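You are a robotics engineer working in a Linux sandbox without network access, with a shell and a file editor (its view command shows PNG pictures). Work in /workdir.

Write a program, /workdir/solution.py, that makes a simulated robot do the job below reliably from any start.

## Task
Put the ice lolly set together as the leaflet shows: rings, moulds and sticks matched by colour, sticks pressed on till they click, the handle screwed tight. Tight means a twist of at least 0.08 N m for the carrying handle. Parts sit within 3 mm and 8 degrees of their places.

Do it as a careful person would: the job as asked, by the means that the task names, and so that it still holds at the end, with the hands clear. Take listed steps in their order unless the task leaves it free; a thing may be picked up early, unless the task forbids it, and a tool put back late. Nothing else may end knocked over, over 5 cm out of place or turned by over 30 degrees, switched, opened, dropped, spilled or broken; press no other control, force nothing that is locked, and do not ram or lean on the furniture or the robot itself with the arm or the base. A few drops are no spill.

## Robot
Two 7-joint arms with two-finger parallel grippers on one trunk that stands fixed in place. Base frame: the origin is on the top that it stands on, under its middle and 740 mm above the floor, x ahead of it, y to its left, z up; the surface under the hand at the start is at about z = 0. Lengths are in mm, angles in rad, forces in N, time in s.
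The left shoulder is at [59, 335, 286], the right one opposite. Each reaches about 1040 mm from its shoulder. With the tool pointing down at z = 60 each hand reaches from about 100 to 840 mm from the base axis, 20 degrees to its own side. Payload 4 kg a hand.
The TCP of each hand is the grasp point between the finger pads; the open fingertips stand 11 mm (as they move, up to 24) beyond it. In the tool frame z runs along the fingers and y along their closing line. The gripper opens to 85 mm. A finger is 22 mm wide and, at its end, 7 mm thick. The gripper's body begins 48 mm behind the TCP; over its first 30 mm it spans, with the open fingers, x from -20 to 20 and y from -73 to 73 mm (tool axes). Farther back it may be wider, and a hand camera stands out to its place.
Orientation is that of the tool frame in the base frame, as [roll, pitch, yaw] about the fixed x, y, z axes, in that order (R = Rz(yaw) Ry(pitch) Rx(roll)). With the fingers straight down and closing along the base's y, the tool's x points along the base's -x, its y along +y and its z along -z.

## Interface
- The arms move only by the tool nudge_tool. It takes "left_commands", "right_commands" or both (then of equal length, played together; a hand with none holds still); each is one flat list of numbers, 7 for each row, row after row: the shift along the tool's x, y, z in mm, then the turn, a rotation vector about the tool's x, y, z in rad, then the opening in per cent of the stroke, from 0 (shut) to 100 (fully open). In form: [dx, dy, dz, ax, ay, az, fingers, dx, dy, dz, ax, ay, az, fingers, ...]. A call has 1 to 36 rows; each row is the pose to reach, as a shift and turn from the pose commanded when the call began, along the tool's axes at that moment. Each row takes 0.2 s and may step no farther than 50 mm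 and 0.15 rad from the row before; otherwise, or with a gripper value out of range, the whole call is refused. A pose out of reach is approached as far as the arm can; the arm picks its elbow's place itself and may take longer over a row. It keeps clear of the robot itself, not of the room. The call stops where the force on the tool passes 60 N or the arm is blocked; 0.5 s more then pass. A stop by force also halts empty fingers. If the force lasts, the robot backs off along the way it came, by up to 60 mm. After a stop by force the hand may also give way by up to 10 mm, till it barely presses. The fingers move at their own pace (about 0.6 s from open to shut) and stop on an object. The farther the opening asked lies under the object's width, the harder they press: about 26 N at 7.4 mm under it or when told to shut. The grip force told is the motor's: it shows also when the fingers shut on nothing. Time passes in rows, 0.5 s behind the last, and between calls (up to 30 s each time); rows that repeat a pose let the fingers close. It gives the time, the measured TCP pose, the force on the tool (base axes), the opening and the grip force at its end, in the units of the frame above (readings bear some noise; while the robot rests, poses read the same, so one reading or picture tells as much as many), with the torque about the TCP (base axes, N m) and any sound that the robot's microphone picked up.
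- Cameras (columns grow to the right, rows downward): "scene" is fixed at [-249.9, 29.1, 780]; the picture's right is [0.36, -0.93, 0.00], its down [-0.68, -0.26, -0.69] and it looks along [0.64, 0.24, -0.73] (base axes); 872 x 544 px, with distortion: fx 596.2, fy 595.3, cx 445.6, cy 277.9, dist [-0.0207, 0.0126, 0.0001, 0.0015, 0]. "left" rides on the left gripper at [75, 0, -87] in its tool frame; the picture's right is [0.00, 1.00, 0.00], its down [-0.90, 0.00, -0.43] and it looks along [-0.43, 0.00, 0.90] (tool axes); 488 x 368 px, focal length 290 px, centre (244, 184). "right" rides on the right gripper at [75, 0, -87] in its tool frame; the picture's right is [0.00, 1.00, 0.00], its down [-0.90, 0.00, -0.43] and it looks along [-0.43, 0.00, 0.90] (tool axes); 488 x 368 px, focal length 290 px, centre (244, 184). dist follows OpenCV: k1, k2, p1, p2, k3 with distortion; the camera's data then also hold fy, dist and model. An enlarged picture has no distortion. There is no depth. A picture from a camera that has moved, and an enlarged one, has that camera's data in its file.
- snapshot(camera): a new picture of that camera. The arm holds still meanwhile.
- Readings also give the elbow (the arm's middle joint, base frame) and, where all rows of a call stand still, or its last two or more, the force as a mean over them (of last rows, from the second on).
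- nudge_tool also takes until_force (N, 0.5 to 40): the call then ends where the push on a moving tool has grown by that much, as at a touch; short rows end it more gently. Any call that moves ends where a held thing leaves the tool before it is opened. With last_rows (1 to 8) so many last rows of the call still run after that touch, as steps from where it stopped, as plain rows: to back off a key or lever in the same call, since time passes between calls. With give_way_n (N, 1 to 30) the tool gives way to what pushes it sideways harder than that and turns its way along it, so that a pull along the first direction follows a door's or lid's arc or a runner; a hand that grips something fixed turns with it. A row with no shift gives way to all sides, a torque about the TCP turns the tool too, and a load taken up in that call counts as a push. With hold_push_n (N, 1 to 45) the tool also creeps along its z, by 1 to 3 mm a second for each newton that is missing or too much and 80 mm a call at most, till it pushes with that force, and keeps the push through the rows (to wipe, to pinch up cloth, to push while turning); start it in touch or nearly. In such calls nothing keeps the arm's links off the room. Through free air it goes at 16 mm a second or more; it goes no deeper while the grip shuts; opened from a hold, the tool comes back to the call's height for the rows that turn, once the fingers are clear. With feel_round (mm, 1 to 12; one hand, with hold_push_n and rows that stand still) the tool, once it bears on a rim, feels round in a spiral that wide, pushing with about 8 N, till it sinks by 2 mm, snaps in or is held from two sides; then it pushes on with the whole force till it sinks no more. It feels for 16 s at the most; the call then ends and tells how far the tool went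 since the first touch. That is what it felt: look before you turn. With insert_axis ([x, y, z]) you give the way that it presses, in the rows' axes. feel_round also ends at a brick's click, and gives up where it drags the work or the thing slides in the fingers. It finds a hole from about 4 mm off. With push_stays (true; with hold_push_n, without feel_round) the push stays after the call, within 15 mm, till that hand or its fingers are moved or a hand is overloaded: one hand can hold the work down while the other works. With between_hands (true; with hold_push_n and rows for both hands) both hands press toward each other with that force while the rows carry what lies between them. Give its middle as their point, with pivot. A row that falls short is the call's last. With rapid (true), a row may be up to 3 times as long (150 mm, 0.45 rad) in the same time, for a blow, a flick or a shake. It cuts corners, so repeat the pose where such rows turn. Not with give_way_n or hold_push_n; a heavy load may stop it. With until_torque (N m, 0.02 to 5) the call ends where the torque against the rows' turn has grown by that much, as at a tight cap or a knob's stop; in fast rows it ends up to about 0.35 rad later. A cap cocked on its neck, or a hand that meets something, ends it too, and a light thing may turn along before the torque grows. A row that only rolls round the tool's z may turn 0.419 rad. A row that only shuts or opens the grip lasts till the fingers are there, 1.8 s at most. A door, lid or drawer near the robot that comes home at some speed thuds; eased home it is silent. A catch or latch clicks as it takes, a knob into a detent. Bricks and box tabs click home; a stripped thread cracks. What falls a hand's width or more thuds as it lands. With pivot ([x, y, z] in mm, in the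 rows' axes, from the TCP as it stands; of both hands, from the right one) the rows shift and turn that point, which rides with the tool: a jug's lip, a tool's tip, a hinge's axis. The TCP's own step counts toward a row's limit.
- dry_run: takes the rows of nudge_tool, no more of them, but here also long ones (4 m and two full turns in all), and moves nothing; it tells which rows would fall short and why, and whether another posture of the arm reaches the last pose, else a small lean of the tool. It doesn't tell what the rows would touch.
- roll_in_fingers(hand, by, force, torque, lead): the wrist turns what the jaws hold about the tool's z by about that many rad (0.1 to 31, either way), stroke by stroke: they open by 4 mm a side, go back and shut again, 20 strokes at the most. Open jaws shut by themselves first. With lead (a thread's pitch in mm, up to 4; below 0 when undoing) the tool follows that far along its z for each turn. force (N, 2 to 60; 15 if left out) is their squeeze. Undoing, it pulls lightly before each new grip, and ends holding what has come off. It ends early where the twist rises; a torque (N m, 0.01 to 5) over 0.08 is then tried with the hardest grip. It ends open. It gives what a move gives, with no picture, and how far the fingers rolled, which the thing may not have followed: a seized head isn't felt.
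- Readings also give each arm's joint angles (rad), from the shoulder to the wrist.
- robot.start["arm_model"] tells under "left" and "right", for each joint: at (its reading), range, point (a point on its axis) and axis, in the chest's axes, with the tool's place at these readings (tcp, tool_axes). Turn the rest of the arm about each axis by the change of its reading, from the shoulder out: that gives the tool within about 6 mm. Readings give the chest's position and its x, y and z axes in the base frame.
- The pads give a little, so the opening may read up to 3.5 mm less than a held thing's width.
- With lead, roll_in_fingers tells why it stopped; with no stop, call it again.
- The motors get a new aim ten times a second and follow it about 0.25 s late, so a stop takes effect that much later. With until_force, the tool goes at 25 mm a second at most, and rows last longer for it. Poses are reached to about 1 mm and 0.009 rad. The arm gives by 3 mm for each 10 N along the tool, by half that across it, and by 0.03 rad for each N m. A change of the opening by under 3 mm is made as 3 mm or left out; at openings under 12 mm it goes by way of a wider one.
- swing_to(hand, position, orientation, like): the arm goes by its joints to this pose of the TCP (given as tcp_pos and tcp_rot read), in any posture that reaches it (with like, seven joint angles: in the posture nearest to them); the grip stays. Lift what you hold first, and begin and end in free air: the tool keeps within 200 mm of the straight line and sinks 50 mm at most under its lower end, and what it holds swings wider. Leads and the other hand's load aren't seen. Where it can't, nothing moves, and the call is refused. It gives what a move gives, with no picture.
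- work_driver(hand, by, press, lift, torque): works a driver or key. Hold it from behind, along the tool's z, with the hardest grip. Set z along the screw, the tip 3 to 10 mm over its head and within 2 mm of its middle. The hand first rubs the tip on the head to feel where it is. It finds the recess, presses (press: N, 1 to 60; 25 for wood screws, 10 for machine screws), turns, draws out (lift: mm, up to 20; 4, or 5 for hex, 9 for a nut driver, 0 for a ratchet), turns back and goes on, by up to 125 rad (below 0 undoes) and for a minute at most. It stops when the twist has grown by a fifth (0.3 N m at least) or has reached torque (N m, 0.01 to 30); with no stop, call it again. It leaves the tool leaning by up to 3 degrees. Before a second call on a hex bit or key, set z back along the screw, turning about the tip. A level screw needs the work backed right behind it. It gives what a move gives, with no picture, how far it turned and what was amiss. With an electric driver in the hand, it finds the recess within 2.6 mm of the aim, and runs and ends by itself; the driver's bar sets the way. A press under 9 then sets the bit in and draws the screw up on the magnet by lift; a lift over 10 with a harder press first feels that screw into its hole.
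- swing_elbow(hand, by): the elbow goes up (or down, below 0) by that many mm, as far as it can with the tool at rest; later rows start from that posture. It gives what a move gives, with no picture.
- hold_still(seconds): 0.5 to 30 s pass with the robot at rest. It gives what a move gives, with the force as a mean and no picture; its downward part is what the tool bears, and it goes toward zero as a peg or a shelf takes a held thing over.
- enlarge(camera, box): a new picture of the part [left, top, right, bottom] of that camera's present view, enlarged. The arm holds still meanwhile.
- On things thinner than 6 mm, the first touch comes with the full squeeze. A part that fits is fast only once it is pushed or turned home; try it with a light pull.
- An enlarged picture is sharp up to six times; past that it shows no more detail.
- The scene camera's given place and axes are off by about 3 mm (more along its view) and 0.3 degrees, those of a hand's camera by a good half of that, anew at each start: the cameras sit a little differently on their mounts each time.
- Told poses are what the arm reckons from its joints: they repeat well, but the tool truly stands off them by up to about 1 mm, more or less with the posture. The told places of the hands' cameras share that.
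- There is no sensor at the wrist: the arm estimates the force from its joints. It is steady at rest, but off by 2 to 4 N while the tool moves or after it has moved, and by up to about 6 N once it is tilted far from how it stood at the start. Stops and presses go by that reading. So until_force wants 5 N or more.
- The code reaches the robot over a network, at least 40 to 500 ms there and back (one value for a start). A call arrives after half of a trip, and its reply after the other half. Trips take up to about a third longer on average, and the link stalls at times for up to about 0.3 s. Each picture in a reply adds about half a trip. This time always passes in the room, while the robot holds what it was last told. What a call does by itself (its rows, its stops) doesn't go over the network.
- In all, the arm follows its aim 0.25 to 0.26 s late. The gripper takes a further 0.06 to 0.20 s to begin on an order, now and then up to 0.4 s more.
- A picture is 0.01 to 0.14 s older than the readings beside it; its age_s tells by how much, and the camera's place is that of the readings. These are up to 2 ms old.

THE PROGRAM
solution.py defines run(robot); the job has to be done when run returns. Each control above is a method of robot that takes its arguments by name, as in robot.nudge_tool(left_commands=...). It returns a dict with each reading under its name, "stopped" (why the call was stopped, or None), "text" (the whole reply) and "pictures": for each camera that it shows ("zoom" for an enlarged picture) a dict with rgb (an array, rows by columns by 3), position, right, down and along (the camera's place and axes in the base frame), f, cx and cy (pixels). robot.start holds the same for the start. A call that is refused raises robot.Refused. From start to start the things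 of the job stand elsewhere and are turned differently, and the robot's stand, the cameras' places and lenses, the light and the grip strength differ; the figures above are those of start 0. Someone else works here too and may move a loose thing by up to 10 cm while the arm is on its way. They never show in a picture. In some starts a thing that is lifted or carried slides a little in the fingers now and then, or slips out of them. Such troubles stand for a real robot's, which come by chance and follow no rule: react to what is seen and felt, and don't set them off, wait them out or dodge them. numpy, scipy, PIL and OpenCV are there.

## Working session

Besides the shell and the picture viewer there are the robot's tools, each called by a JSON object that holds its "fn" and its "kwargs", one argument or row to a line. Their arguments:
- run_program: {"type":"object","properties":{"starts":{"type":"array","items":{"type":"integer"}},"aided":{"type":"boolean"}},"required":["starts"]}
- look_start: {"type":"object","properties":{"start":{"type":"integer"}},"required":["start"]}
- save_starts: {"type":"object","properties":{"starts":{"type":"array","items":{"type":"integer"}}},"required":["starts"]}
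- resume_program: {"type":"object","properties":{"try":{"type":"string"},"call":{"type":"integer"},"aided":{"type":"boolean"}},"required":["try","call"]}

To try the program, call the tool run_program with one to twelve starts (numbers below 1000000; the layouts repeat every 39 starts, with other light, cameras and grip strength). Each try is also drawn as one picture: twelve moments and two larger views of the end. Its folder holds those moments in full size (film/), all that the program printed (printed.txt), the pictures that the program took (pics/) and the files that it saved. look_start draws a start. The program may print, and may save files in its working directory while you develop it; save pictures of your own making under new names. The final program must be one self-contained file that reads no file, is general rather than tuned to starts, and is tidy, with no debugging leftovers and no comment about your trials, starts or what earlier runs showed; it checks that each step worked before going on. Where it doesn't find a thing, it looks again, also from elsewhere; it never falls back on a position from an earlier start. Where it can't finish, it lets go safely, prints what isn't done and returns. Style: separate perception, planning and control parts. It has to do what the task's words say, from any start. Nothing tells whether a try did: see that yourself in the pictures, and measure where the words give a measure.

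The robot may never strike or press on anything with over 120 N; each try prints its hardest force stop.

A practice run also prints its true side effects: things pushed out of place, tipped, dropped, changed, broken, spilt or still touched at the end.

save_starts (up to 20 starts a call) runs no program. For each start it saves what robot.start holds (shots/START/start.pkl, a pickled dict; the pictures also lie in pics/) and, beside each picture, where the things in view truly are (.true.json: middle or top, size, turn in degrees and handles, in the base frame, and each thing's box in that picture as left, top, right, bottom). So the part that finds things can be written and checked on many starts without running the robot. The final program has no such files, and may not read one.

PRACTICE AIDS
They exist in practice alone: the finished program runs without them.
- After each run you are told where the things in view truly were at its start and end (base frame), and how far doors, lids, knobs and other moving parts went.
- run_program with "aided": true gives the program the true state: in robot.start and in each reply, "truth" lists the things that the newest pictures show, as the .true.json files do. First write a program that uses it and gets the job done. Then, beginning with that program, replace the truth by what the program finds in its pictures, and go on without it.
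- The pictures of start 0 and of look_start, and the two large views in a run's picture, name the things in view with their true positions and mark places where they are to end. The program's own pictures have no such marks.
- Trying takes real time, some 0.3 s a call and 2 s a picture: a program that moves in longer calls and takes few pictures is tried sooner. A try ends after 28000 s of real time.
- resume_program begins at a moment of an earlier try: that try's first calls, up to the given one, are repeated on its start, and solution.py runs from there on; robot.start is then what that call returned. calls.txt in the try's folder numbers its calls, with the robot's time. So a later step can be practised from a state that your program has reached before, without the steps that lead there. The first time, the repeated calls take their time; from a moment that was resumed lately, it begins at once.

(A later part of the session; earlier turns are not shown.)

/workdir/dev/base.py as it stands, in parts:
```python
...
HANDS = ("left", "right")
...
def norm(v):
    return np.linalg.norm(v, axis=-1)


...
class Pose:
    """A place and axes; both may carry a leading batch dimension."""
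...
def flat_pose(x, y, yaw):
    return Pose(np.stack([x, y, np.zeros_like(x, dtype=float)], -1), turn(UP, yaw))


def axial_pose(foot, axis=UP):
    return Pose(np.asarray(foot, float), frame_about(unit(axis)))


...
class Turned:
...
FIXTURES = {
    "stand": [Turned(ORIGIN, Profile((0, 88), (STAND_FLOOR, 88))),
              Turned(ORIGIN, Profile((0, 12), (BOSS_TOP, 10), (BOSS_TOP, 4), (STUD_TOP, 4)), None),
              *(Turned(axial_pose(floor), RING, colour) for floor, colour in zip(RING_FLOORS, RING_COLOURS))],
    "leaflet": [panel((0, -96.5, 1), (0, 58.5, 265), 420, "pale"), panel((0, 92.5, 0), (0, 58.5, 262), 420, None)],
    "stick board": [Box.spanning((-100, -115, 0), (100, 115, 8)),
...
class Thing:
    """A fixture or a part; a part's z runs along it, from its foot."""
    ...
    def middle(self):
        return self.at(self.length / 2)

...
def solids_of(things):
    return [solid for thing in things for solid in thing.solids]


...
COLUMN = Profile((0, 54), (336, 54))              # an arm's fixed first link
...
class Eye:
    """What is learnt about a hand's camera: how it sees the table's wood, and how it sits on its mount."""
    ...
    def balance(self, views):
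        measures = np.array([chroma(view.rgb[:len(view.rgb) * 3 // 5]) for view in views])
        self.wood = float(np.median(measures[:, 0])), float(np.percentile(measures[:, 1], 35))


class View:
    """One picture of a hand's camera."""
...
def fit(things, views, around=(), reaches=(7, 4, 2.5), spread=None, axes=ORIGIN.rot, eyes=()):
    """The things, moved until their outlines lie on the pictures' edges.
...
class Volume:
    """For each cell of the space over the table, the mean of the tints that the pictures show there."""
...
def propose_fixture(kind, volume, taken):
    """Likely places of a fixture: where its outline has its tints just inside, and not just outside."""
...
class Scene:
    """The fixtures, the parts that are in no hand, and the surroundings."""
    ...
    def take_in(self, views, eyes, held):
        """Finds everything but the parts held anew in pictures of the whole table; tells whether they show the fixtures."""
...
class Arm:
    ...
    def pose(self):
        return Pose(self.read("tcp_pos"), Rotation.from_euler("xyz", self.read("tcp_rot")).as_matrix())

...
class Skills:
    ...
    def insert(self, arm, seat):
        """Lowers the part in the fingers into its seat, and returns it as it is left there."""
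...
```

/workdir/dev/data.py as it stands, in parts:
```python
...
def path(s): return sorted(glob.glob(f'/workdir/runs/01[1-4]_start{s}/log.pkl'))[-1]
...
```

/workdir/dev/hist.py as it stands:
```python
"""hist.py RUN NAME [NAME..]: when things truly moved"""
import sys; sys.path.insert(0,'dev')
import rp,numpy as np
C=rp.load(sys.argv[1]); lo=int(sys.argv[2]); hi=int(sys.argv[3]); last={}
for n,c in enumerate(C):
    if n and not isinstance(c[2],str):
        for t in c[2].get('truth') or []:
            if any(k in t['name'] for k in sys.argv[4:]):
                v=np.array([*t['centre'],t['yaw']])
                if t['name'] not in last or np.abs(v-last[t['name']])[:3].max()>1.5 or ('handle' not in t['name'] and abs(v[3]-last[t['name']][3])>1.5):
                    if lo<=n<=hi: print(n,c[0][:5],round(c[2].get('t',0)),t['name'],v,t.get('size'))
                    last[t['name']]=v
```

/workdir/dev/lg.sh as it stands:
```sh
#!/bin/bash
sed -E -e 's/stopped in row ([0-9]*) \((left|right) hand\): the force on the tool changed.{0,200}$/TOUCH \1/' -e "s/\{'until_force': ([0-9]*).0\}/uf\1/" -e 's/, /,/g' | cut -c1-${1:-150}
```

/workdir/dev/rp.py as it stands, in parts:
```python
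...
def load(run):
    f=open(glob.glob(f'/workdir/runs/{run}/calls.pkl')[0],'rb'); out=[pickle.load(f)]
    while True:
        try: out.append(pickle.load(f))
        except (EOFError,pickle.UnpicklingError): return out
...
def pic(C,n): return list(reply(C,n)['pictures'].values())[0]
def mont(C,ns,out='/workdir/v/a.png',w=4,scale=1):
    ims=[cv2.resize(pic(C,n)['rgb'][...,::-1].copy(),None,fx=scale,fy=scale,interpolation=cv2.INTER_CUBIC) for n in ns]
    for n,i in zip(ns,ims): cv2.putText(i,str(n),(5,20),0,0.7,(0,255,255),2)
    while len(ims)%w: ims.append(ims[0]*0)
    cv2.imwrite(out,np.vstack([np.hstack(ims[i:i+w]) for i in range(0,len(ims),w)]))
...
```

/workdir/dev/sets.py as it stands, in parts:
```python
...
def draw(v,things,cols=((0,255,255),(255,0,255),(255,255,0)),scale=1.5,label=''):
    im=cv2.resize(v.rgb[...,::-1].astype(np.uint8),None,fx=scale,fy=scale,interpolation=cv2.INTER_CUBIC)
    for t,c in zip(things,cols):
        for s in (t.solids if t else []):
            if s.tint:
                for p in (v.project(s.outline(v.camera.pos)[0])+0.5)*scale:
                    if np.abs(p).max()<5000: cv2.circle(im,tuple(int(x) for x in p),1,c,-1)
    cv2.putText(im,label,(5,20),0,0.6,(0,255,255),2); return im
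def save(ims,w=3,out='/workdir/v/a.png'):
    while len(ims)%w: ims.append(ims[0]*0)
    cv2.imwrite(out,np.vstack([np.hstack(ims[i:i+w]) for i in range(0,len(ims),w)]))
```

View /workdir/v/a.png

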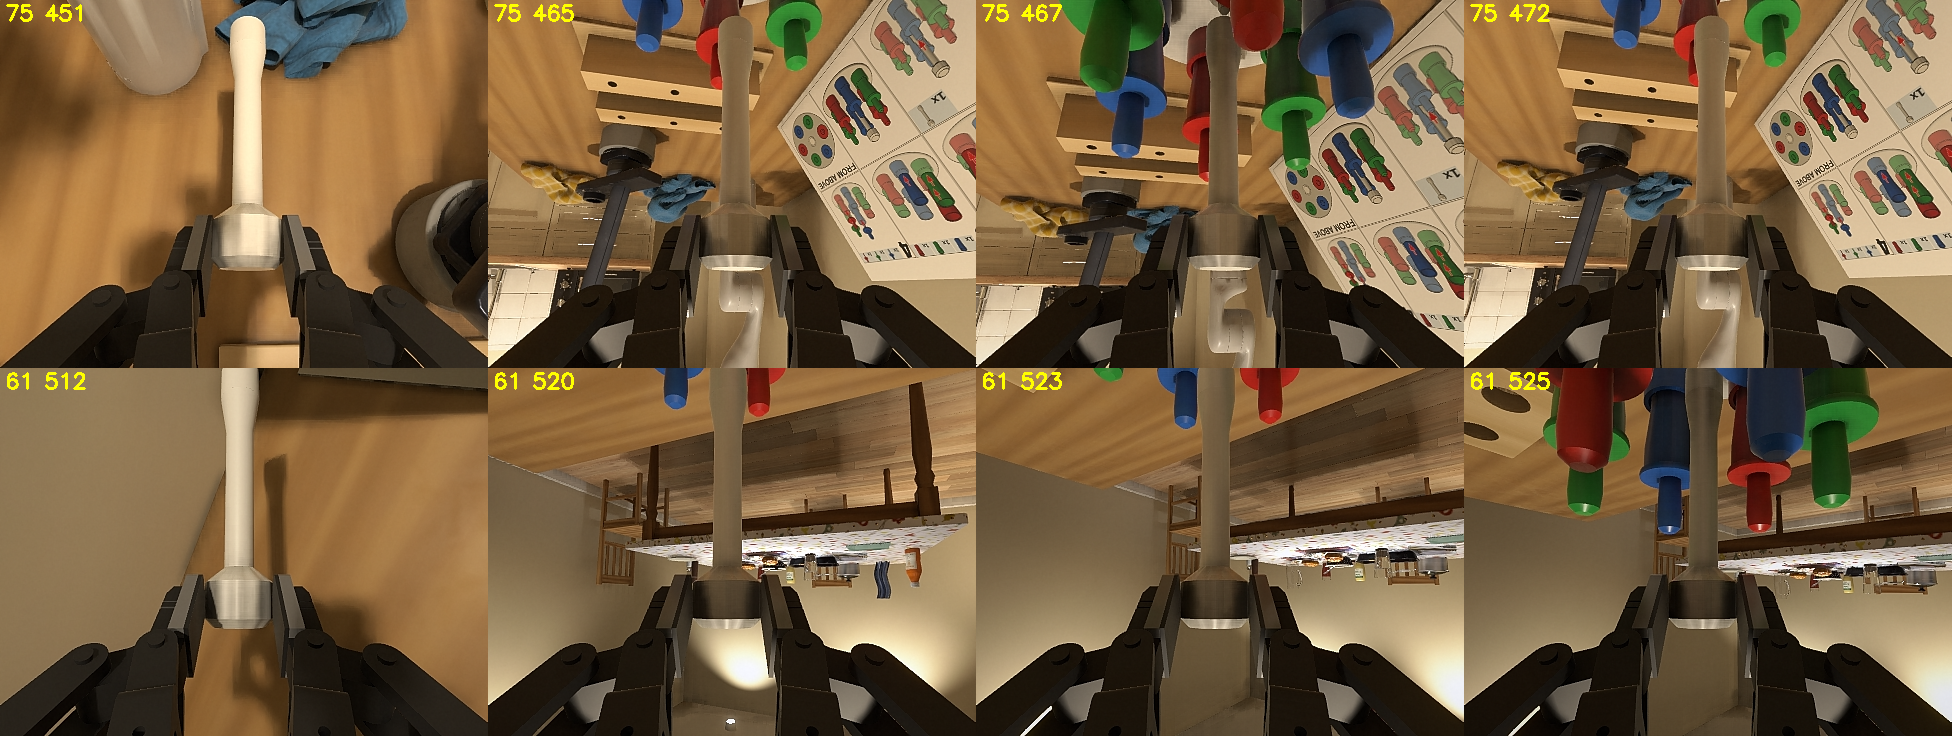

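```bash
cd /workdir && cat > dev/carry.py <<'E'
import sys; sys.path.insert(0,'dev')
import rp,numpy as np
rows=[]
for run in sys.argv[1:]:
    C=rp.load(run); cur={}
    for n in range(1,len(C)):
        name,kw,r=C[n]
        if isinstance(r,str) or 'left_tcp_rot' not in r or name in('snapshot','dry_run'): continue
        for h in('left','right'):
            hold=r[h+'_grasp_force']>10 and r[h+'_grip_width']>4
            if hold: cur.setdefault(h,[]).append((n,name,r['t'],np.array(r[h+'_tcp_pos']),np.array(r[h+'_joint angles']),r[h+'_grip_width']))
            elif h in cur:
                c=cur.pop(h); sw=[i for i,x in enumerate(c) if x[1]=='swing_to']
                if sw and len(sw)<14:
                    P=np.array([c[i][3] for i in [sw[0]-1]+sw]); dq=c[sw[-1]][4]-c[sw[0]-1][4]
                    rows.append((run[4:],c[0][0],h[0],round(c[0][5]),len(sw),round(c[sw[-1]][2]-c[sw[0]-1][2]),round(c[-1][2]-c[0][2]),round(P[:,2].max()),round(np.linalg.norm(np.diff(P,axis=0),axis=1).sum()),round(np.linalg.norm(P[-1]-P[0])),dq.round(1).tolist()))
A=np.array([r[4:10] for r in rows],float); print(len(rows),'swings,swing time,held time,maxz,path,straight'); print(np.percentile(A,[50,75,90,97],axis=0).round())
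for r in sorted(rows,key=lambda r:-r[7])[:14]: print(*r)
E
python3 dev/carry.py 022_start{39,43,45,51,55,61,74,75} 021_start{5,9,11,30}; cat /tmp/d1.txt /tmp/d2.txt
```

```text
187 swings,swing time,held time,maxz,path,straight
[[   2.    5.   22.  229.  288.  259.]
 [   2.    9.   26.  268.  442.  307.]
 [   5.   14.   31.  322.  841.  417.]
 [   6.   17.   39.  397. 1047.  574.]]
start75 448 l 32 13 42 59 860 2024 425 [-1.2, -0.1, 0.1, -0.2, -2.7, 2.2, 0.1]
start43 336 r 32 9 22 39 490 1028 383 [0.3, 0.3, 0.0, -0.6, -4.0, 1.3, 0.4]
start5 348 r 32 3 7 37 486 744 295 [-0.2, 0.7, 0.0, -1.2, 0.0, 0.6, 1.3]
start39 347 r 8 3 8 22 466 1031 362 [-0.2, 0.5, 0.0, -1.0, 0.5, 0.1, -0.9]
start61 390 l 16 4 25 29 433 956 766 [-1.3, -0.3, 0.6, -0.0, 0.9, 1.3, -0.6]
start74 484 r 20 8 25 39 409 1449 325 [0.0, 0.0, 1.2, -0.8, 1.9, 2.8, 0.5]
start55 453 l 32 2 9 40 389 464 272 [-0.5, -0.4, -0.0, 0.8, -0.9, -0.0, 2.0]
start51 580 l 32 2 9 26 386 472 280 [-0.5, -0.3, -0.4, 0.6, -0.8, 0.1, 1.9]
start51 331 r 16 3 9 26 371 620 398 [0.2, 0.3, -0.1, 0.1, 0.6, -1.7, 0.6]
start75 422 r 16 3 8 22 368 512 167 [0.2, -0.0, -0.0, 0.1, 0.5, 0.4, 0.6]
start55 351 l 16 5 13 30 364 1058 536 [-1.5, -0.0, 0.7, -0.3, -1.8, 0.9, 1.0]
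start5 160 r 35 4 10 27 350 585 266 [0.1, -0.4, 0.1, 0.7, 2.1, -1.6, -1.3]
start5 254 r 16 2 7 24 345 330 210 [-0.0, 0.5, 0.1, -1.0, -0.0, 0.5, -1.5]
start9 574 l 16 5 17 35 339 761 469 [-1.6, -0.5, 0.8, 1.0, -1.8, -0.2, -3.2]
```

```bash
cd /workdir && python3 dev/hist.py 022_start45 0 700 handle 'stick board' | head; grep -n -E '^PLAN|#1(5[5-9]|6[0-9]|7[0-5]) ' runs/022_start45/log.txt | dev/lg.sh 130 | head -36; python3 - <<'E'
import sys; sys.path.insert(0,'/workdir/dev')
import rp,cv2,numpy as np
C=rp.load('022_start45')
print([n for n,c in enumerate(C) if n and c[0]=='snapshot' and n>420][:40])
E
```

```text
1 nudge 1 carrying handle [136. 111.  21. 134.] [32.0, 32.0, 132.0]
1 nudge 1 stick board [ 202.  102.   30. -135.] [200.0, 230.0, 60.0]
172 nudge 403 carrying handle [142. 116.  21.  51.] [32.0, 32.0, 132.0]
23:PLAN 86s (1s) green mould [494. 495.  47.] tilt1 left slant0 w36 open56 -> ('mould',1) cost 0.1+0.1
49:PLAN 167s (0s) red mould [493. 394.  47.] tilt1 left slant0 w36 open56 -> ('mould',0) cost 0.0+0.0
74:PLAN 210s (0s) blue mould [543. 344.  47.] tilt1 left slant0 w36 open56 -> ('mould',2) cost 0.0+0.1
99:PLAN 253s (0s) blue mould [544. 445.  47.] tilt1 left slant0 w36 open56 -> ('mould',5) cost 0.1+0.1
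124:PLAN 296s (0s) red mould [359. 449.  39.] tilt1 left slant0 w36 open56 -> ('mould',3) cost 0.2+0.4
149:PLAN 339s (0s) green mould [593. 395.  47.] tilt2 left slant0 w36 open56 -> ('mould',4) cost 0.1+0.7
164:   #156 370s nudge l [334.4,254.6,126.0] F [1.4,2.8,2.2] Mz 0.14 w 35.6 uf12
167:   #158 372s nudge l [334.5,254.5,127.0] F [-1.0,1.0,1.1] Mz 0.07 w 35.6
168:   #159 380s nudge l [334.8,254.9,82.7] F [-0.4,2.6,3.6] Mz 0.05 w 35.6 {'until_force': 9} TOUCH 32
169:   #160 381s nudge l [334.8,255.0,82.6] F [-0.5,2.6,3.1] Mz 0.05 w 56.4
170:   #161 384s nudge l [337.6,257.9,193.1] F [-2.1,1.7,-1.1] Mz 0.0 w 56.4
174:PLAN 384s (0s) red stick [299. 101.  58.] tilt0 left slant0 w15 open35 -> ('stick',0) cost 0.1+0.0
175:   #163 386s nudge l [337.5,258.0,192.7] F [-1.5,1.6,-0.6] Mz 0.0 w 35.6
176:   #164 389s swing l [299.0,101.1,205.8] F [0.1,2.3,-0.5] Mz 0.19 w 35.6
178:   #167 394s nudge l [298.3,102.5,140.1] F [0.0,1.7,3.5] Mz -0.04 w 35.6 uf12
180:   #170 398s nudge l [298.2,101.6,95.4] F [-1.8,1.3,2.9] Mz -0.01 w 35.6 uf12
181:   #171 400s nudge l [298.4,101.4,95.8] F [-1.7,1.3,3.0] Mz -0.01 w 16.4
182:   #172 403s nudge l [298.5,101.8,150.4] F [-1.3,0.9,0.3] Mz -0.17 w 16.4 uf
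183:   #173 404s nudge l [298.8,101.4,205.1] F [-0.6,0.7,1.2] Mz -0.04 w 16.4
186:   #175 408s swing l [429.3,210.5,229.4] F [-1.1,1.4,-1.1] Mz 0.1 w 16.4
199:PLAN 427s (0s) blue stick [200. 101.  58.] tilt0 left slant0 w15 open35 -> ('stick',2) cost 0.9+0.0
224:PLAN 471s (1s) green stick [242.  23.  57.] tilt7 left slant-15 w15 open35 -> ('stick',1) cost 0.2+0.1
250:PLAN 519s (1s) red stick [151. 151.  58.] tilt0 right slant-15 w15 open35 -> ('stick',3) cost 0.2+0.4
276:PLAN 575s (1s) blue stick [259. 250.  18.] tilt73 left slant-30 w15 open35 -> ('stick',5) cost 1.3+0.3
305:PLAN 638s (22s) green stick [100. 237.  23.] tilt111 right slant105 w15 open35 -> [240. 420.  18.] cost 3.7+0.4
348:PLAN 760s (2s) green stick [ 89. 255.  23.] tilt111 right slant-105 w15 open35 -> [260. 480.  18.] cost 3.7+0.8
371:PLAN 835s (0s) green stick [260. 479.  18.] tilt73 left slant-30 w15 open35 -> ('stick',4) cost 1.1+0.3
401:PLAN 903s (1s) None
438:PLAN 994s (1s) None
476:PLAN 1108s (1s) None
515:PLAN 1225s (1s) None
554:PLAN 1342s (1s) None
591:PLAN 1455s (2s) None
628:PLAN 1571s (1s) None
665:PLAN 1686s (1s) None
702:PLAN 1800s (1s) None
[422, 424, 426, 429, 431, 433, 435, 437, 439, 441, 443, 447, 449, 451, 453, 455, 457, 460, 463, 465, 467, 470, 472, 475, 477, 479, 482, 484, 486, 488, 490, 492, 494, 497, 499, 501, 503, 505, 507, 509]
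```

```bash
cd /workdir && python3 - <<'E'
import sys; sys.path.insert(0,'/workdir/dev')
import rp,cv2,numpy as np
C=rp.load('022_start45')
# truth track of the handle
for n in list(range(160,180)):
    r=C[n][2]
    if not isinstance(r,str):
        for t in r.get('truth') or []:
            if 'handle' in t['name']: print(n,C[n][0][:5],t['centre'],t['yaw'],t.get('tilt'))
def near(n):
    p=rp.pic(C,n); d=np.array([140,114,20])-p['position']; return d@np.array(p['along'])/np.linalg.norm(d),np.linalg.norm(d)
S=[n for n,c in enumerate(C) if n and c[0]=='snapshot']
a=sorted([n for n in S if n<60],key=lambda n:-near(n)[0])[:2]; b=sorted([n for n in S if 420<n<465],key=lambda n:-near(n)[0])[:2]
rp.mont(C,a+b,w=2,scale=1.6)
E
```

```text
160 nudge [136.0, 111.0, 21.0] 134.0 87
161 nudge [136.0, 111.0, 21.0] 134.0 87
162 snaps [136.0, 111.0, 21.0] 134.0 87
163 nudge [136.0, 111.0, 21.0] 134.0 87
164 swing [136.0, 111.0, 21.0] 134.0 87
165 snaps [136.0, 111.0, 21.0] 134.0 87
166 dry_r [136.0, 111.0, 21.0] 134.0 87
167 nudge [136.0, 111.0, 21.0] 134.0 87
168 snaps [136.0, 111.0, 21.0] 134.0 87
169 dry_r [136.0, 111.0, 21.0] 134.0 87
170 nudge [136.0, 111.0, 21.0] 134.0 87
171 nudge [136.0, 111.0, 21.0] 133.0 87
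172 nudge [142.0, 116.0, 21.0] 51.0 87
173 nudge [142.0, 116.0, 21.0] 51.0 87
174 snaps [142.0, 116.0, 21.0] 51.0 87
175 swing [142.0, 116.0, 21.0] 51.0 87
176 snaps [142.0, 116.0, 21.0] 51.0 87
177 nudge [142.0, 116.0, 21.0] 51.0 87
178 snaps [142.0, 116.0, 21.0] 51.0 87
179 nudge [142.0, 116.0, 21.0] 51.0 87
```

View /workdir/v/a.png

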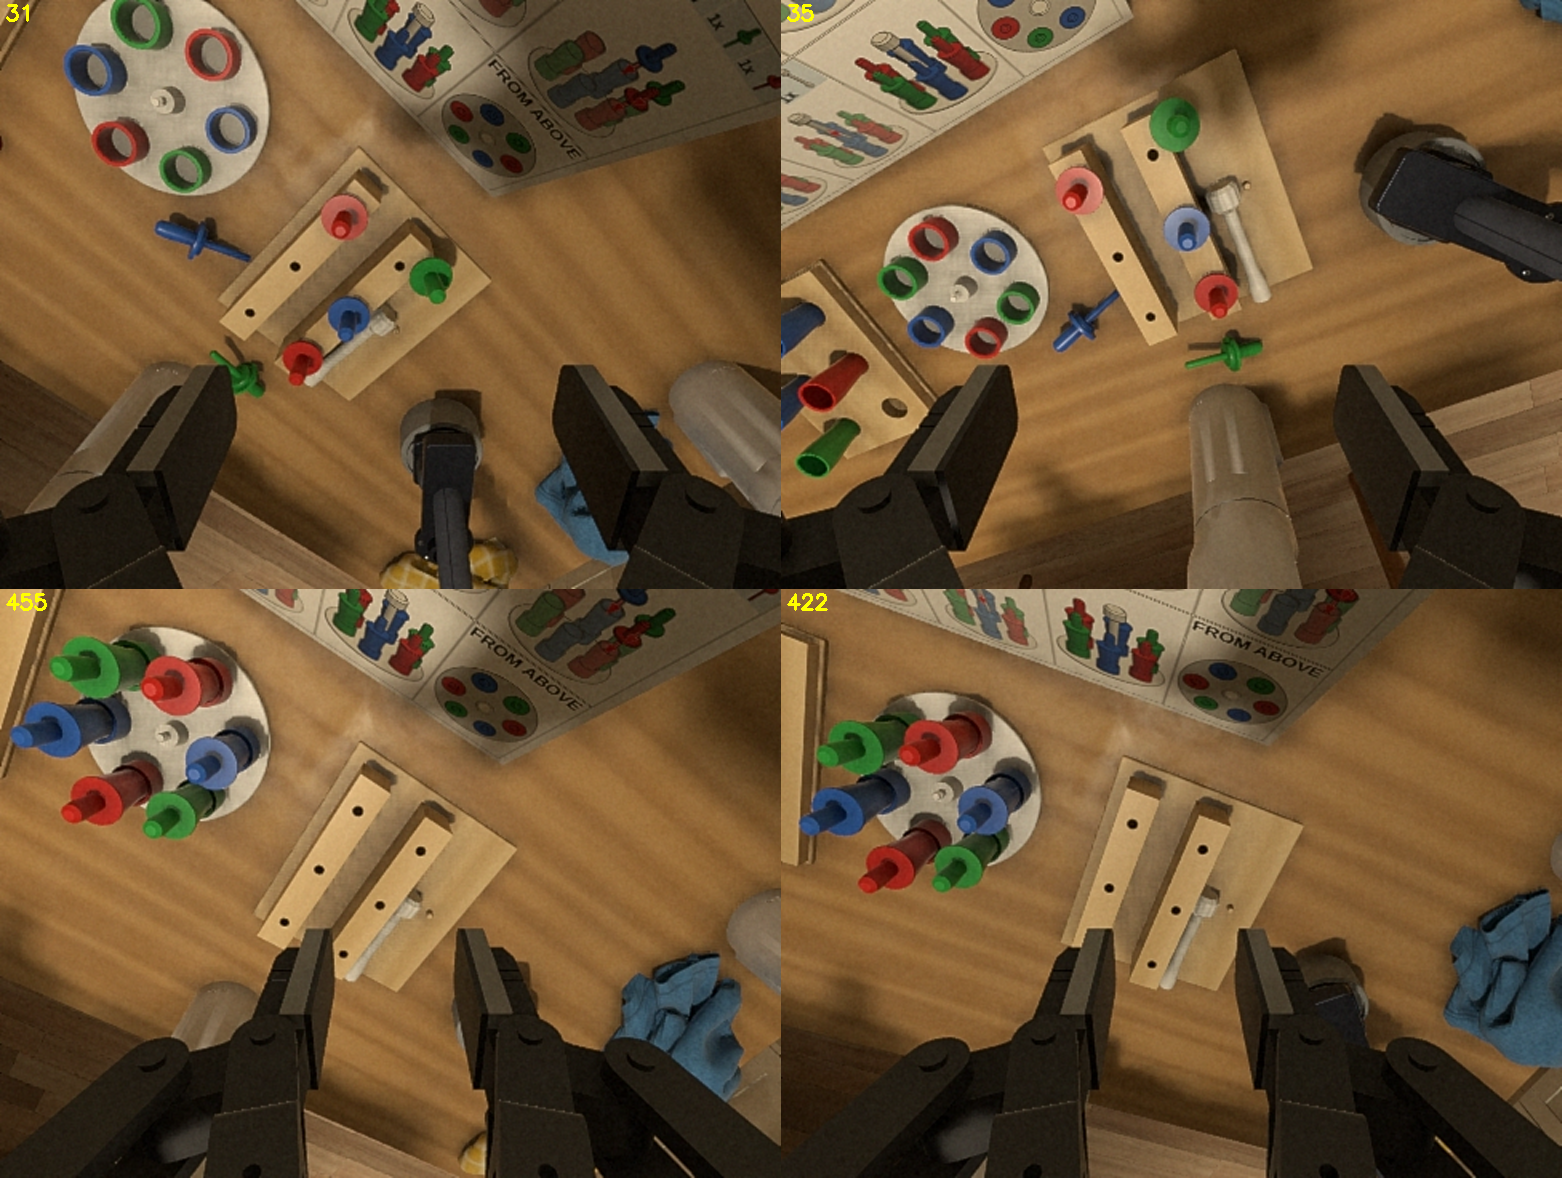

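```bash
cd /workdir && python3 dev/hist.py 022_start75 2 420 'stick board' 'mould board' | head; grep -n -B9 -A4 -E '#195 ' runs/022_start75/log.txt | dev/lg.sh 150; echo; grep -B12 "didn't close" runs/022_start39/log.txt | grep -v swing | dev/lg.sh 150; echo;  grep -B9 -E "^Trouble" runs/022_start74/log.txt | grep -v swing| dev/lg.sh 150; cat /tmp/d1.txt /tmp/d2.txt
```

```text
2 nudge 2 mould board [ 484.  385.   12. -135.] [150.0, 230.0, 24.0]
195 nudge 367 stick board [ 176.   67.   30. -132.] [200.0, 230.0, 60.0]
200-   #184 349s swing l [338.1,375.7,334.7] F [1.2,-0.4,-0.2] Mz -0.17 w 34.8
201-   #185 352s swing l [205.0,493.4,437.5] F [1.2,-0.5,0.3] Mz -0.06 w 34.8
202-   #186 353s nudge r [203.6,-165.3,437.1] F [-1.2,1.0,-1.2] Mz 0.06 w 35.5
203-   #187 357s swing r [217.5,17.4,205.5] F [-0.4,-1.6,-1.0] Mz 0.0 w 35.5
204-  part green stick (0.0s) sup 0.88 moved [-0.3  0.4 -0. ] err [ 0.7 -0.2 -0.3]
205-   #190 360s nudge r [216.7,17.8,140.6] F [-0.8,0.3,-0.3] Mz 0.1 w 35.5 uf12
206-  part green stick (0.0s) sup 0.91 moved [ 0.1 -0.1 -0.1] err [ 0.8 -0.2 -0.4]
207-   #193 363s nudge r [216.4,18.2,96.0] F [-1.6,-1.4,-0.3] Mz 0.16 w 35.5 uf12
208-   #194 364s nudge r [216.2,18.1,95.9] F [-1.5,-1.9,-1.1] Mz 0.1 w 16.0
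209:   #195 367s nudge r [232.4,18.1,149.0] F [-1.9,-0.4,-2.6] Mz -0.02 w 16.0 uf
210-   #196 368s nudge r [248.1,18.2,201.6] F [-1.2,-0.3,-2.3] Mz -0.02 w 16.0
211-  held (0.4s) sup 0.67 foot [ 0.4  0.3 85.1] moved [0.5 0.8 0.3] axis [-0.003  0.009 -1.   ] err [ 1.1 -0.2  0. ]
212- onward (0s) green stick [217.  17.  59.] tilt0 right slant1 w15 open35 -> ('stick',4) cost 0.0+0.1
213-   #198 372s swing r [383.1,163.6,227.3] F [-3.0,-0.7,-1.5] Mz 0.02 w 16.0

   #293 559s nudge r [203.3,-165.1,437.9] F [1.6,1.3,0.6] Mz 0.04 w 28.1
  part green stick (0.0s) sup 0.84 moved [ 0.3 -0.1  0.4] err [ 2.  -0.4  0.2]
   #298 570s nudge r [98.9,214.8,74.9] F [-0.4,0.3,2.1] Mz 0.09 w 28.1 uf12
  part green stick (0.1s) sup 0.48 moved [ 0.1 -0.1 -0.2] err [ 76.  -25.5  -5. ]
   #301 573s nudge r [94.8,225.5,31.1] F [0.9,-0.7,0.9] Mz 0.13 w 28.1 uf12
   #302 574s nudge r [94.8,225.7,31.2] F [0.9,-0.5,0.8] Mz 0.14 w 0.0
   #303 575s nudge r [94.8,225.7,31.1] F [0.8,-0.5,0.7] Mz 0.13 w 28.1
   #304 577s nudge r [102.6,201.1,137.6] F [-1.4,-0.2,-1.0] Mz -0.11 w 28.1
Trouble: the fingers didn't close well on the green stick

   #254 468s nudge l [411.7,268.8,227.9] F [0.2,2.1,-0.1] Mz -0.16 w 35.7
  stand True [351.9 283.6   0. ] 44.6 sup 0.91 err [-0.1 -0.4  0. ]
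  shows ('stick',5) True 0.84
  part blue stick (0.3s) sup 0.0 moved [ 0.4  0.2 -0.3] err [-1.8  0.7  1.4]
PLAN 468s (1s) red stick [390. 130.  21.] tilt90 left slant-75 w15 open35 -> ('stick',0) cost 1.6+1.5
   #256 471s nudge l [411.7,268.7,227.8] F [0.7,2.1,-0.6] Mz -0.18 w 35.7
  part red stick (0.0s) sup 0.68 moved [-10.3   0.1   0.5] err [ 0.8  1.8 -1.8]
   #259 475s nudge l [337.8,74.5,138.8] F [0.9,1.6,0.6] Mz -0.22 w 35.7
Trouble: the red stick lies differently
--
   #260 479s nudge l [337.8,74.5,138.8] F [0.9,1.5,0.6] Mz -0.22 w 35.7
  part red stick (0.0s) sup 0.65 moved [-0.9 -1.2 -0.4] err [-0.2  0.6 -2.2]
   #264 484s nudge l [334.7,98.3,79.4] F [-1.2,0.9,0.4] Mz 0.18 w 35.7 uf12
  part red stick (0.1s) sup 0.7 moved [1.1 0.7 0.5] err [ 0.9  1.3 -1.7]
   #267 487s nudge l [342.6,108.1,35.7] F [-0.7,1.0,2.2] Mz 0.13 w 35.7 uf12
   #268 488s nudge l [343.1,105.8,40.5] F [0.2,1.2,1.4] Mz 0.03 w 0.0 stopped in row 1 (left hand): the held thing left the tool; the commanded pose i
   #269 490s nudge l [343.1,105.8,40.4] F [0.3,1.6,0.2] Mz 0.02 w 35.0
   #270 492s nudge l [325.9,80.9,140.8] F [0.7,0.5,0.5] Mz -0.25 w 35.0
Trouble: the fingers didn't close well on the red stick
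--
  held (0.4s) sup 0.72 foot [-73.3  -1.5 -21.9] moved [ 0.3 -0.8  0.3] axis [0.867 0.012 0.498] err [-0.4 -0.8  0.8]
   #353 700s nudge l [581.8,632.5,67.1] F [2.9,2.1,0.5] Mz 0.23 w 16.7 uf12
   #354 707s nudge l [582.3,633.4,41.3] F [1.6,1.7,0.5] Mz 0.19 w 16.7 {'until_force': 5} TOUCH 30
   #355 708s nudge l [582.3,633.1,40.9] F [1.5,1.4,-0.3] Mz 0.11 w 35.0
   #356 710s nudge l [621.0,559.1,112.6] F [2.0,1.3,-1.7] Mz 0.12 w 35.0
  part red stick (0.0s) NOT SEEN [-24.  -16.   -0.1]
Trouble: the red stick isn't where it was put
```

```bash
cd /workdir && python3 - <<'E'
import sys; sys.path.insert(0,'/workdir/dev')
import rp,cv2,numpy as np
C=rp.load('022_start75')
for t in C[188][2]['truth']: print(t['name'],t['centre'],t['yaw'],t.get('tilt'))
rp.mont(C,[188,191,197],w=3,scale=1.3)
E
cat /tmp/d1.txt /tmp/d2.txt; ps aux | grep dump | head
```

```text
lolly stand [362.0, 222.0, 22.0] -130.0 0
lolly mould [324.0, 175.0, 49.0] -150.0 0
lolly mould [342.0, 278.0, 49.0] -19.0 0
lolly mould [303.0, 232.0, 49.0] -150.0 0
lolly mould [401.0, 267.0, 49.0] -165.0 0
lolly mould [382.0, 165.0, 49.0] 165.0 0
lolly mould [421.0, 211.0, 49.0] -150.0 0
lolly stick [117.0, 117.0, 59.0] -135.0 0
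lolly stick [216.0, 18.0, 59.0] -135.0 0
lolly stick [267.0, 174.0, 23.0] 47.0 111
lolly stick [324.0, 175.0, 82.0] -130.0 0
lolly stick [182.0, 286.0, 23.0] 19.0 111
lolly stick [166.0, 67.0, 59.0] -135.0 0
carrying handle [102.0, 54.0, 21.0] 67.0 87
stick board [166.0, 67.0, 30.0] -135.0 0
lolly leaflet [481.0, -17.0, 133.0] -134.0 0
022_start39 175
agent     6508  0.0  0.0   4320  2612 ?        S    20:27   0:00 grep dump
```

View /workdir/v/a.png

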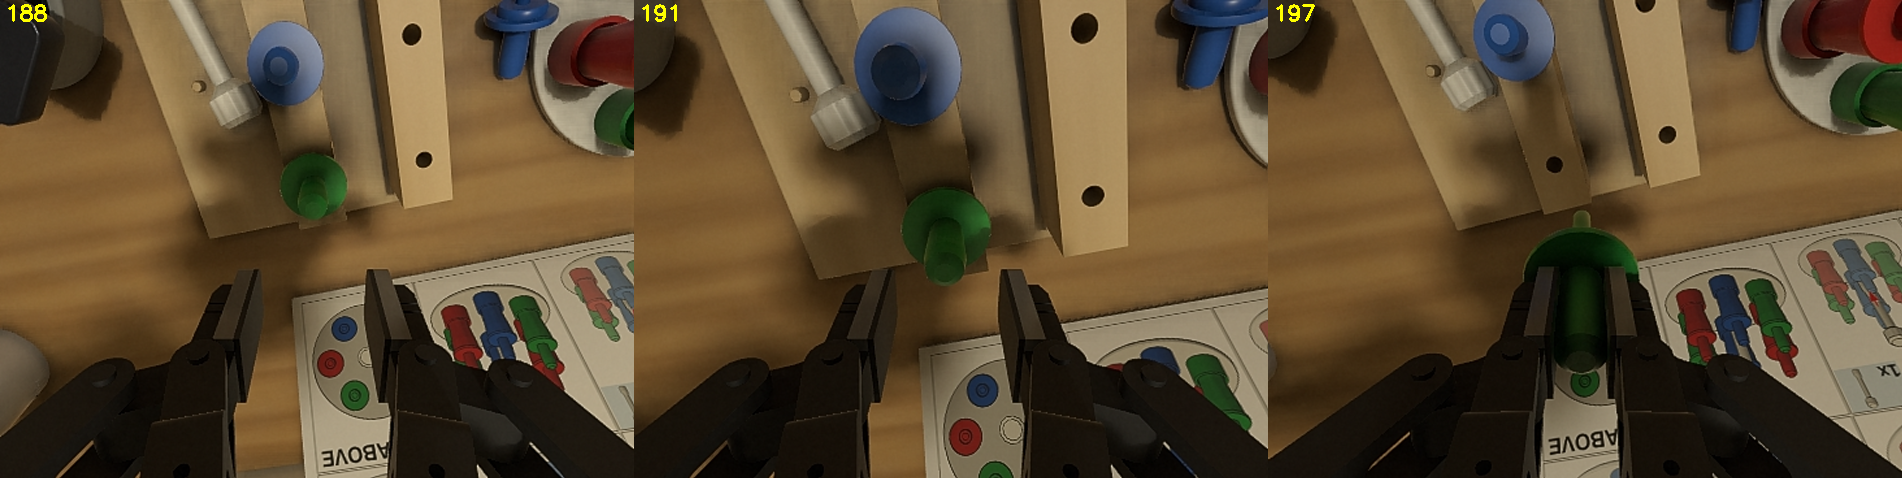

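```bash
cd /workdir && export OMP_NUM_THREADS=1 OPENBLAS_NUM_THREADS=1; cat dev/t6.py; cat dev/data.py; ls runs | head -60 | tr '\n' ' '
```

```text
import sys,time,pickle; sys.path.insert(0,'dev')
import data,cv2,numpy as np, base as B
from base import *
cv2.setNumThreads(1)
N={'stand':'lolly stand','leaflet':'lolly leaflet','stick board':'stick board','mould board':'mould board','mould':'lolly mould','stick':'lolly stick','handle':'carrying handle'}
for s in map(int,sys.argv[1:]):
    views,eyes=data.views(s,B); TT=data.truth(s); T={t['name']:t for t in TT}
    t0=time.time(); sc=Scene([Turned(axial_pose((59,y,0)),COLUMN,None) for y in (335,-335)])
    sc.take_in(views,list(eyes.values()),[]); t3=time.time()
    pickle.dump(dict(fixtures={k:(v.pose.pos,v.pose.rot) for k,v in sc.fixtures.items()},parts=[(p.kind,p.colour,p.pose.pos,p.pose.rot) for p in sc.parts],
      wall=(sc.surroundings[1].pose.pos,sc.surroundings[1].pose.rot,sc.surroundings[1].half),clutter=[(b.centres,b.radii) for b in sc.surroundings[2:]],bare=sc.bare),open(f'v/scene{s}.pkl','wb'))
    def err(p): return min(norm(p.middle-t['centre']) for t in TT if t['name']==N[p.kind])
    ps=sc.parts; e=np.array([err(p) for p in ps])
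    bad=[f'{p.name}{p.middle.round()} e{x:.0f} s{p.support:.2f}' for p,x in zip(ps,e) if x>5]
    miss=[(t['name'],t['centre'],t['tilt']) for t in TT if t['name'] in('lolly mould','lolly stick','carrying handle') and min(norm(p.middle-t['centre']) for p in ps)>5]
    w=sc.surroundings[1]; n=w.pose.rot[:,1]
    print(s,f'{len(ps)} e{np.median(e):.1f} wall {np.degrees(np.arctan2(n[1],n[0])):.0f} {w.pose.pos@n-w.half[1]:.0f} bare {len(sc.bare)} clutter',[(len(b.centres),*b.centres.mean(0)[:2].round().tolist()) for b in sc.surroundings[2:]],*bad,*miss,flush=True)
import pickle, glob, json, numpy as np
def path(s): return sorted(glob.glob(f'/workdir/runs/01[1-4]_start{s}/log.pkl'))[-1]
def log(s): return pickle.load(open(path(s),'rb'))
def start(s): return pickle.load(open(f'/workdir/shots/{s}/start.pkl','rb'))
def truth(s):
    out={}
    for e in log(s):
        for t in e['truth'] or []:
            out[(t['name'],tuple(t['centre']))]=t
    for c in ['scene','left','right']:
        for t in json.load(open(f'/workdir/shots/{s}/pics/000_{c}.true.json'))['things']:
            out.setdefault((t['name'],tuple(t['centre'])),t)
    res=[]
    for k,t in sorted(out.items()):
        if not any(r['name']==t['name'] and np.linalg.norm(np.subtract(r['centre'],t['centre']))<4 for r in res): res.append(t)
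    return res
def views(s,B):
    from scipy.spatial.transform import Rotation
    eyes={h:B.Eye() for h in B.HANDS}; out=[]
    for e in log(s)[:15]:
        h=e['hand']; r=e['readings']
        out.append(B.View(e['pic'],eyes[h],B.Pose(np.array(r[h+'_tcp_pos']),Rotation.from_euler('xyz',r[h+'_tcp_rot']).as_matrix()),r[h+'_grip_width']))
    for e in eyes.values(): e.balance([v for v in out if v.eye is e])
    return out,eyes
def world(s,B):
    import types
    st=start(s); chest=B.Pose(np.array(st['chest position']),np.array(st['chest axes']).T)
    arms={h:types.SimpleNamespace(hand=h,kinematics=B.Kinematics(st['arm_model'][h],chest),joints=np.array(st[h+'_joint angles'])) for h in B.HANDS}
    sc=B.Scene([a.kinematics.column for a in arms.values()]); d=pickle.load(open(f'/workdir/v/scene{s}.pkl','rb'))
    sc.fixtures={k:B.Thing(k,'pale',B.Pose(*v)) for k,v in d['fixtures'].items()}
    sc.parts=[B.Thing(k,c,B.Pose(p,r)) for k,c,p,r in d['parts']]
    p,r,h=d['wall']; sc.surroundings=[B.TABLE,B.Box(B.Pose(p,r),h,None),*[B.Balls(*b) for b in d['clutter']]]; sc.bare=d['bare']
    sc.parts=[sc.settled(p,p) for p in sc.parts]
    return sc,arms
002_start1 004_start5 005_start5 006_start7 007_start5 008_start37 009_start37 010_start8 011_start0 011_start1 011_start10 011_start11 011_start2 011_start3 011_start4 011_start5 011_start6 011_start7 011_start8 011_start9 012_start12 012_start13 012_start14 012_start15 012_start16 012_start17 012_start18 012_start19 012_start20 012_start21 012_start22 012_start23 013_start24 013_start25 013_start26 013_start27 013_start28 013_start29 013_start30 013_start31 013_start32 013_start33 013_start34 013_start35 014_start36 014_start37 014_start38 015_start11 015_start5 016_start11 017_start11 017_start12 017_start2 017_start5 018_start2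 019_start2 020_start2 021_start11 021_start30 021_start5 
```

```bash
cd /workdir && export OMP_NUM_THREADS=1 OPENBLAS_NUM_THREADS=1; cat > dev/surv.py <<'E'
"""surveys of a run, independent of the code that made them"""
import sys; sys.path.insert(0,'/workdir/dev')
import rp,numpy as np,cv2,base as B
from base import *
cv2.setNumThreads(1); np.set_printoptions(suppress=True,linewidth=200)
N={'stand':'lolly stand','leaflet':'lolly leaflet','stick board':'stick board','mould board':'mould board','mould':'lolly mould','stick':'lolly stick','handle':'carrying handle'}
def tool(r,h): return Pose(np.array(r[h+'_tcp_pos']),Rotation.from_euler('xyz',r[h+'_tcp_rot']).as_matrix())
def surveys(C):
    out=[];cur=[];last=None
    for n in range(1,len(C)):
        name,kw,r=C[n]
        if isinstance(r,str): continue
        if name=='snapshot':
            h=kw['camera']; t=tool(last,h)
            ok=t.rot[2,2]<-0.995 and min(abs(t.pos[2]-380),abs(t.pos[2]-430))<4
            if cur and (not ok or (h=='left' and cur[-1][1]=='right')):
                if len(cur)>9: out.append(cur)
                cur=[]
            if ok: cur.append((n,h,t,last[h+'_grip_width']))
        elif name!='dry_run': last=r
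    if len(cur)>9: out.append(cur)
    return out
def views(C,S,eyes):
    V=[View(rp.pic(C,n),eyes[h],t,w) for n,h,t,w in S]
    for e in eyes.values():
        if e.wood is None: e.balance([v for v in V if v.eye is e])
    return V
def truth(C,S):
    res=[]
    for n,*_ in S[::-1]:
        for t in C[n][2].get('truth') or []:
            if not any(r['name']==t['name'] and norm(np.subtract(r['centre'],t['centre']))<6 for r in res): res.append(t)
    return res
def new_scene(): return Scene([Turned(axial_pose((59,y,0)),COLUMN,None) for y in (335,-335)])
def report(sc,TT):
    s=[]
    for k,f in sc.fixtures.items():
        t=[t for t in TT if t['name']==N[k]]
        if t and k!='leaflet':
            e=norm((f.pose.pos-t[0]['centre'])[:2]); a=(np.degrees(np.arctan2(f.pose.rot[1,0],f.pose.rot[0,0]))-t[0]['yaw']+90)%180-90
            if k=='stick board': a=(np.degrees(np.arctan2(f.pose.rot[1,0],f.pose.rot[0,0]))-t[0]['yaw']+180)%360-180
            if e>2.5 or abs(a)>2: s.append(f'[{k} e{e:.0f} a{a:.0f} s{f.support:.2f}]')
    def err(p): return min([norm(p.middle-t['centre']) for t in TT if t['name']==N[p.kind]],default=999)
    s+=[f'{p.name}{p.middle.round()} e{err(p):.0f} s{p.support:.2f}' for p in sc.parts if err(p)>5]
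    s+=[f"MISS {t['name'][-6:]}{t['centre']} t{t['tilt']}" for t in TT if t['name'] in('lolly mould','lolly stick','carrying handle') and min([norm(p.middle-t['centre']) for p in sc.parts],default=99)>5]
    s+=[f'H e{err(p):.1f} s{p.support:.2f}' for p in sc.parts if p.kind=='handle']
    return ' '.join(s)
if __name__=='__main__':
    for a in sys.argv[1:]:
        run,_,which=a.partition(':'); C=rp.load(run); SS=surveys(C); eyes={h:Eye() for h in HANDS}; views(C,SS[0],eyes)
        for k in ([int(x) for x in which.split(',')] if which else [0]):
            sc=new_scene(); ok=sc.take_in(views(C,SS[k],eyes),list(eyes.values()),[]); print(run[4:],f'{k}/{len(SS)}',ok,len(sc.parts),report(sc,truth(C,SS[k])),flush=True)
E
python3 dev/surv.py 022_start75 022_start45; cat /tmp/d1.txt /tmp/d2.txt
```

```text
start75 0/16 True 13 [stick board e387 a-89 s0.64] blue stick[168.  66.  75.] e16 s0.66 MISS  stick[166.0, 67.0, 59.0] t0 H e1.7 s0.85
start45 0/11 True 13 H e1.4 s0.86
022_start39 175
```

```bash
cd /workdir && export OMP_NUM_THREADS=1 OPENBLAS_NUM_THREADS=1; cat > dev/t40.py <<'E'
import sys; sys.path.insert(0,'dev')
from surv import *
import sets
C=rp.load(sys.argv[1]); SS=surveys(C); eyes={h:Eye() for h in HANDS}; V=views(C,SS[0],eyes); TT=truth(C,SS[0])
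print({h:e.wood for h,e in eyes.items()})
vol=Volume(V); found={}
for kind in FIXTURES:
    taken=solids_of(found.values()); best=None; merit=0
    for g in propose_fixture(kind,vol,taken):
        t,=fit([g],V,taken,reaches=(10,7,4,2.5)); print(kind,g.pose.pos.round(),round(g.support,2),t.pose.pos.round(),round(t.support,2))
        if g.support+t.support>merit: best,merit=t,g.support+t.support
    found[kind]=best
t=[t for t in TT if t['name']=='stick board'][0]; T=Thing('stick board','pale',flat_pose(*t['centre'][:2],np.radians(t['yaw']))); print('true',fit([T],V,solids_of([found['stand'],found['leaflet']]),reaches=(4,2.5))[0].support)
ims=[]
for z in (2,15):
    im=np.clip(vol.values[z,...,3]*400+60,0,255).astype(np.uint8); ims.append(cv2.resize(im.T[::-1,::-1],None,fx=3,fy=3))
cv2.imwrite('v/b.png',np.hstack(ims))
sets.save([sets.draw(V[k],[found['stick board'],T],scale=1) for k in (0,3,4,8,9,10,12,13)],w=4)
E
python3 dev/t40.py 022_start75
```

```text
{'left': (0.06590232253074646, -0.5654383301734924), 'right': (0.013142004609107971, -0.5196417570114136)}
stand [364. 220.   0.] 0.61 [365. 222.   0.] 0.55
stand [332. 192.   0.] 0.12 [333. 194.  -0.] 0.14
stand [392. -88.   0.] 0.11 [397. -93.   0.] 0.13
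stand [320. 212.   0.] 0.11 [321. 208.  -0.] 0.1
leaflet [484. -20.   0.] 0.79 [483. -18.   0.] 0.61
leaflet [456. -48.   0.] 0.48 [453. -49.  -0.] 0.43
leaflet [512.   8.   0.] 0.41 [514.  13.  -0.] 0.4
leaflet [420. -84.   0.] 0.41 [420. -83.  -0.] 0.37
stick board [552.  52.   0.] 0.42 [552.  51.   0.] 0.48
stick board [168.  64.   0.] 0.35 [166.  66.   0.] 0.41
stick board [580.  80.   0.] 0.34 [583.  83.   0.] 0.33
stick board [604. 108.   0.] 0.3 [605. 106.   0.] 0.24
mould board [152.  48.   0.] 0.45 [151.  49.  -0.] 0.39
mould board [484. 384.   0.] 0.34 [484. 384.   0.] 0.51
mould board [ 796. -148.    0.] 0.32 [ 794. -147.   -0.] 0.09
mould board [96. 48.  0.] 0.31 [95. 50. -0.] 0.26
true 0.422908066258286
```

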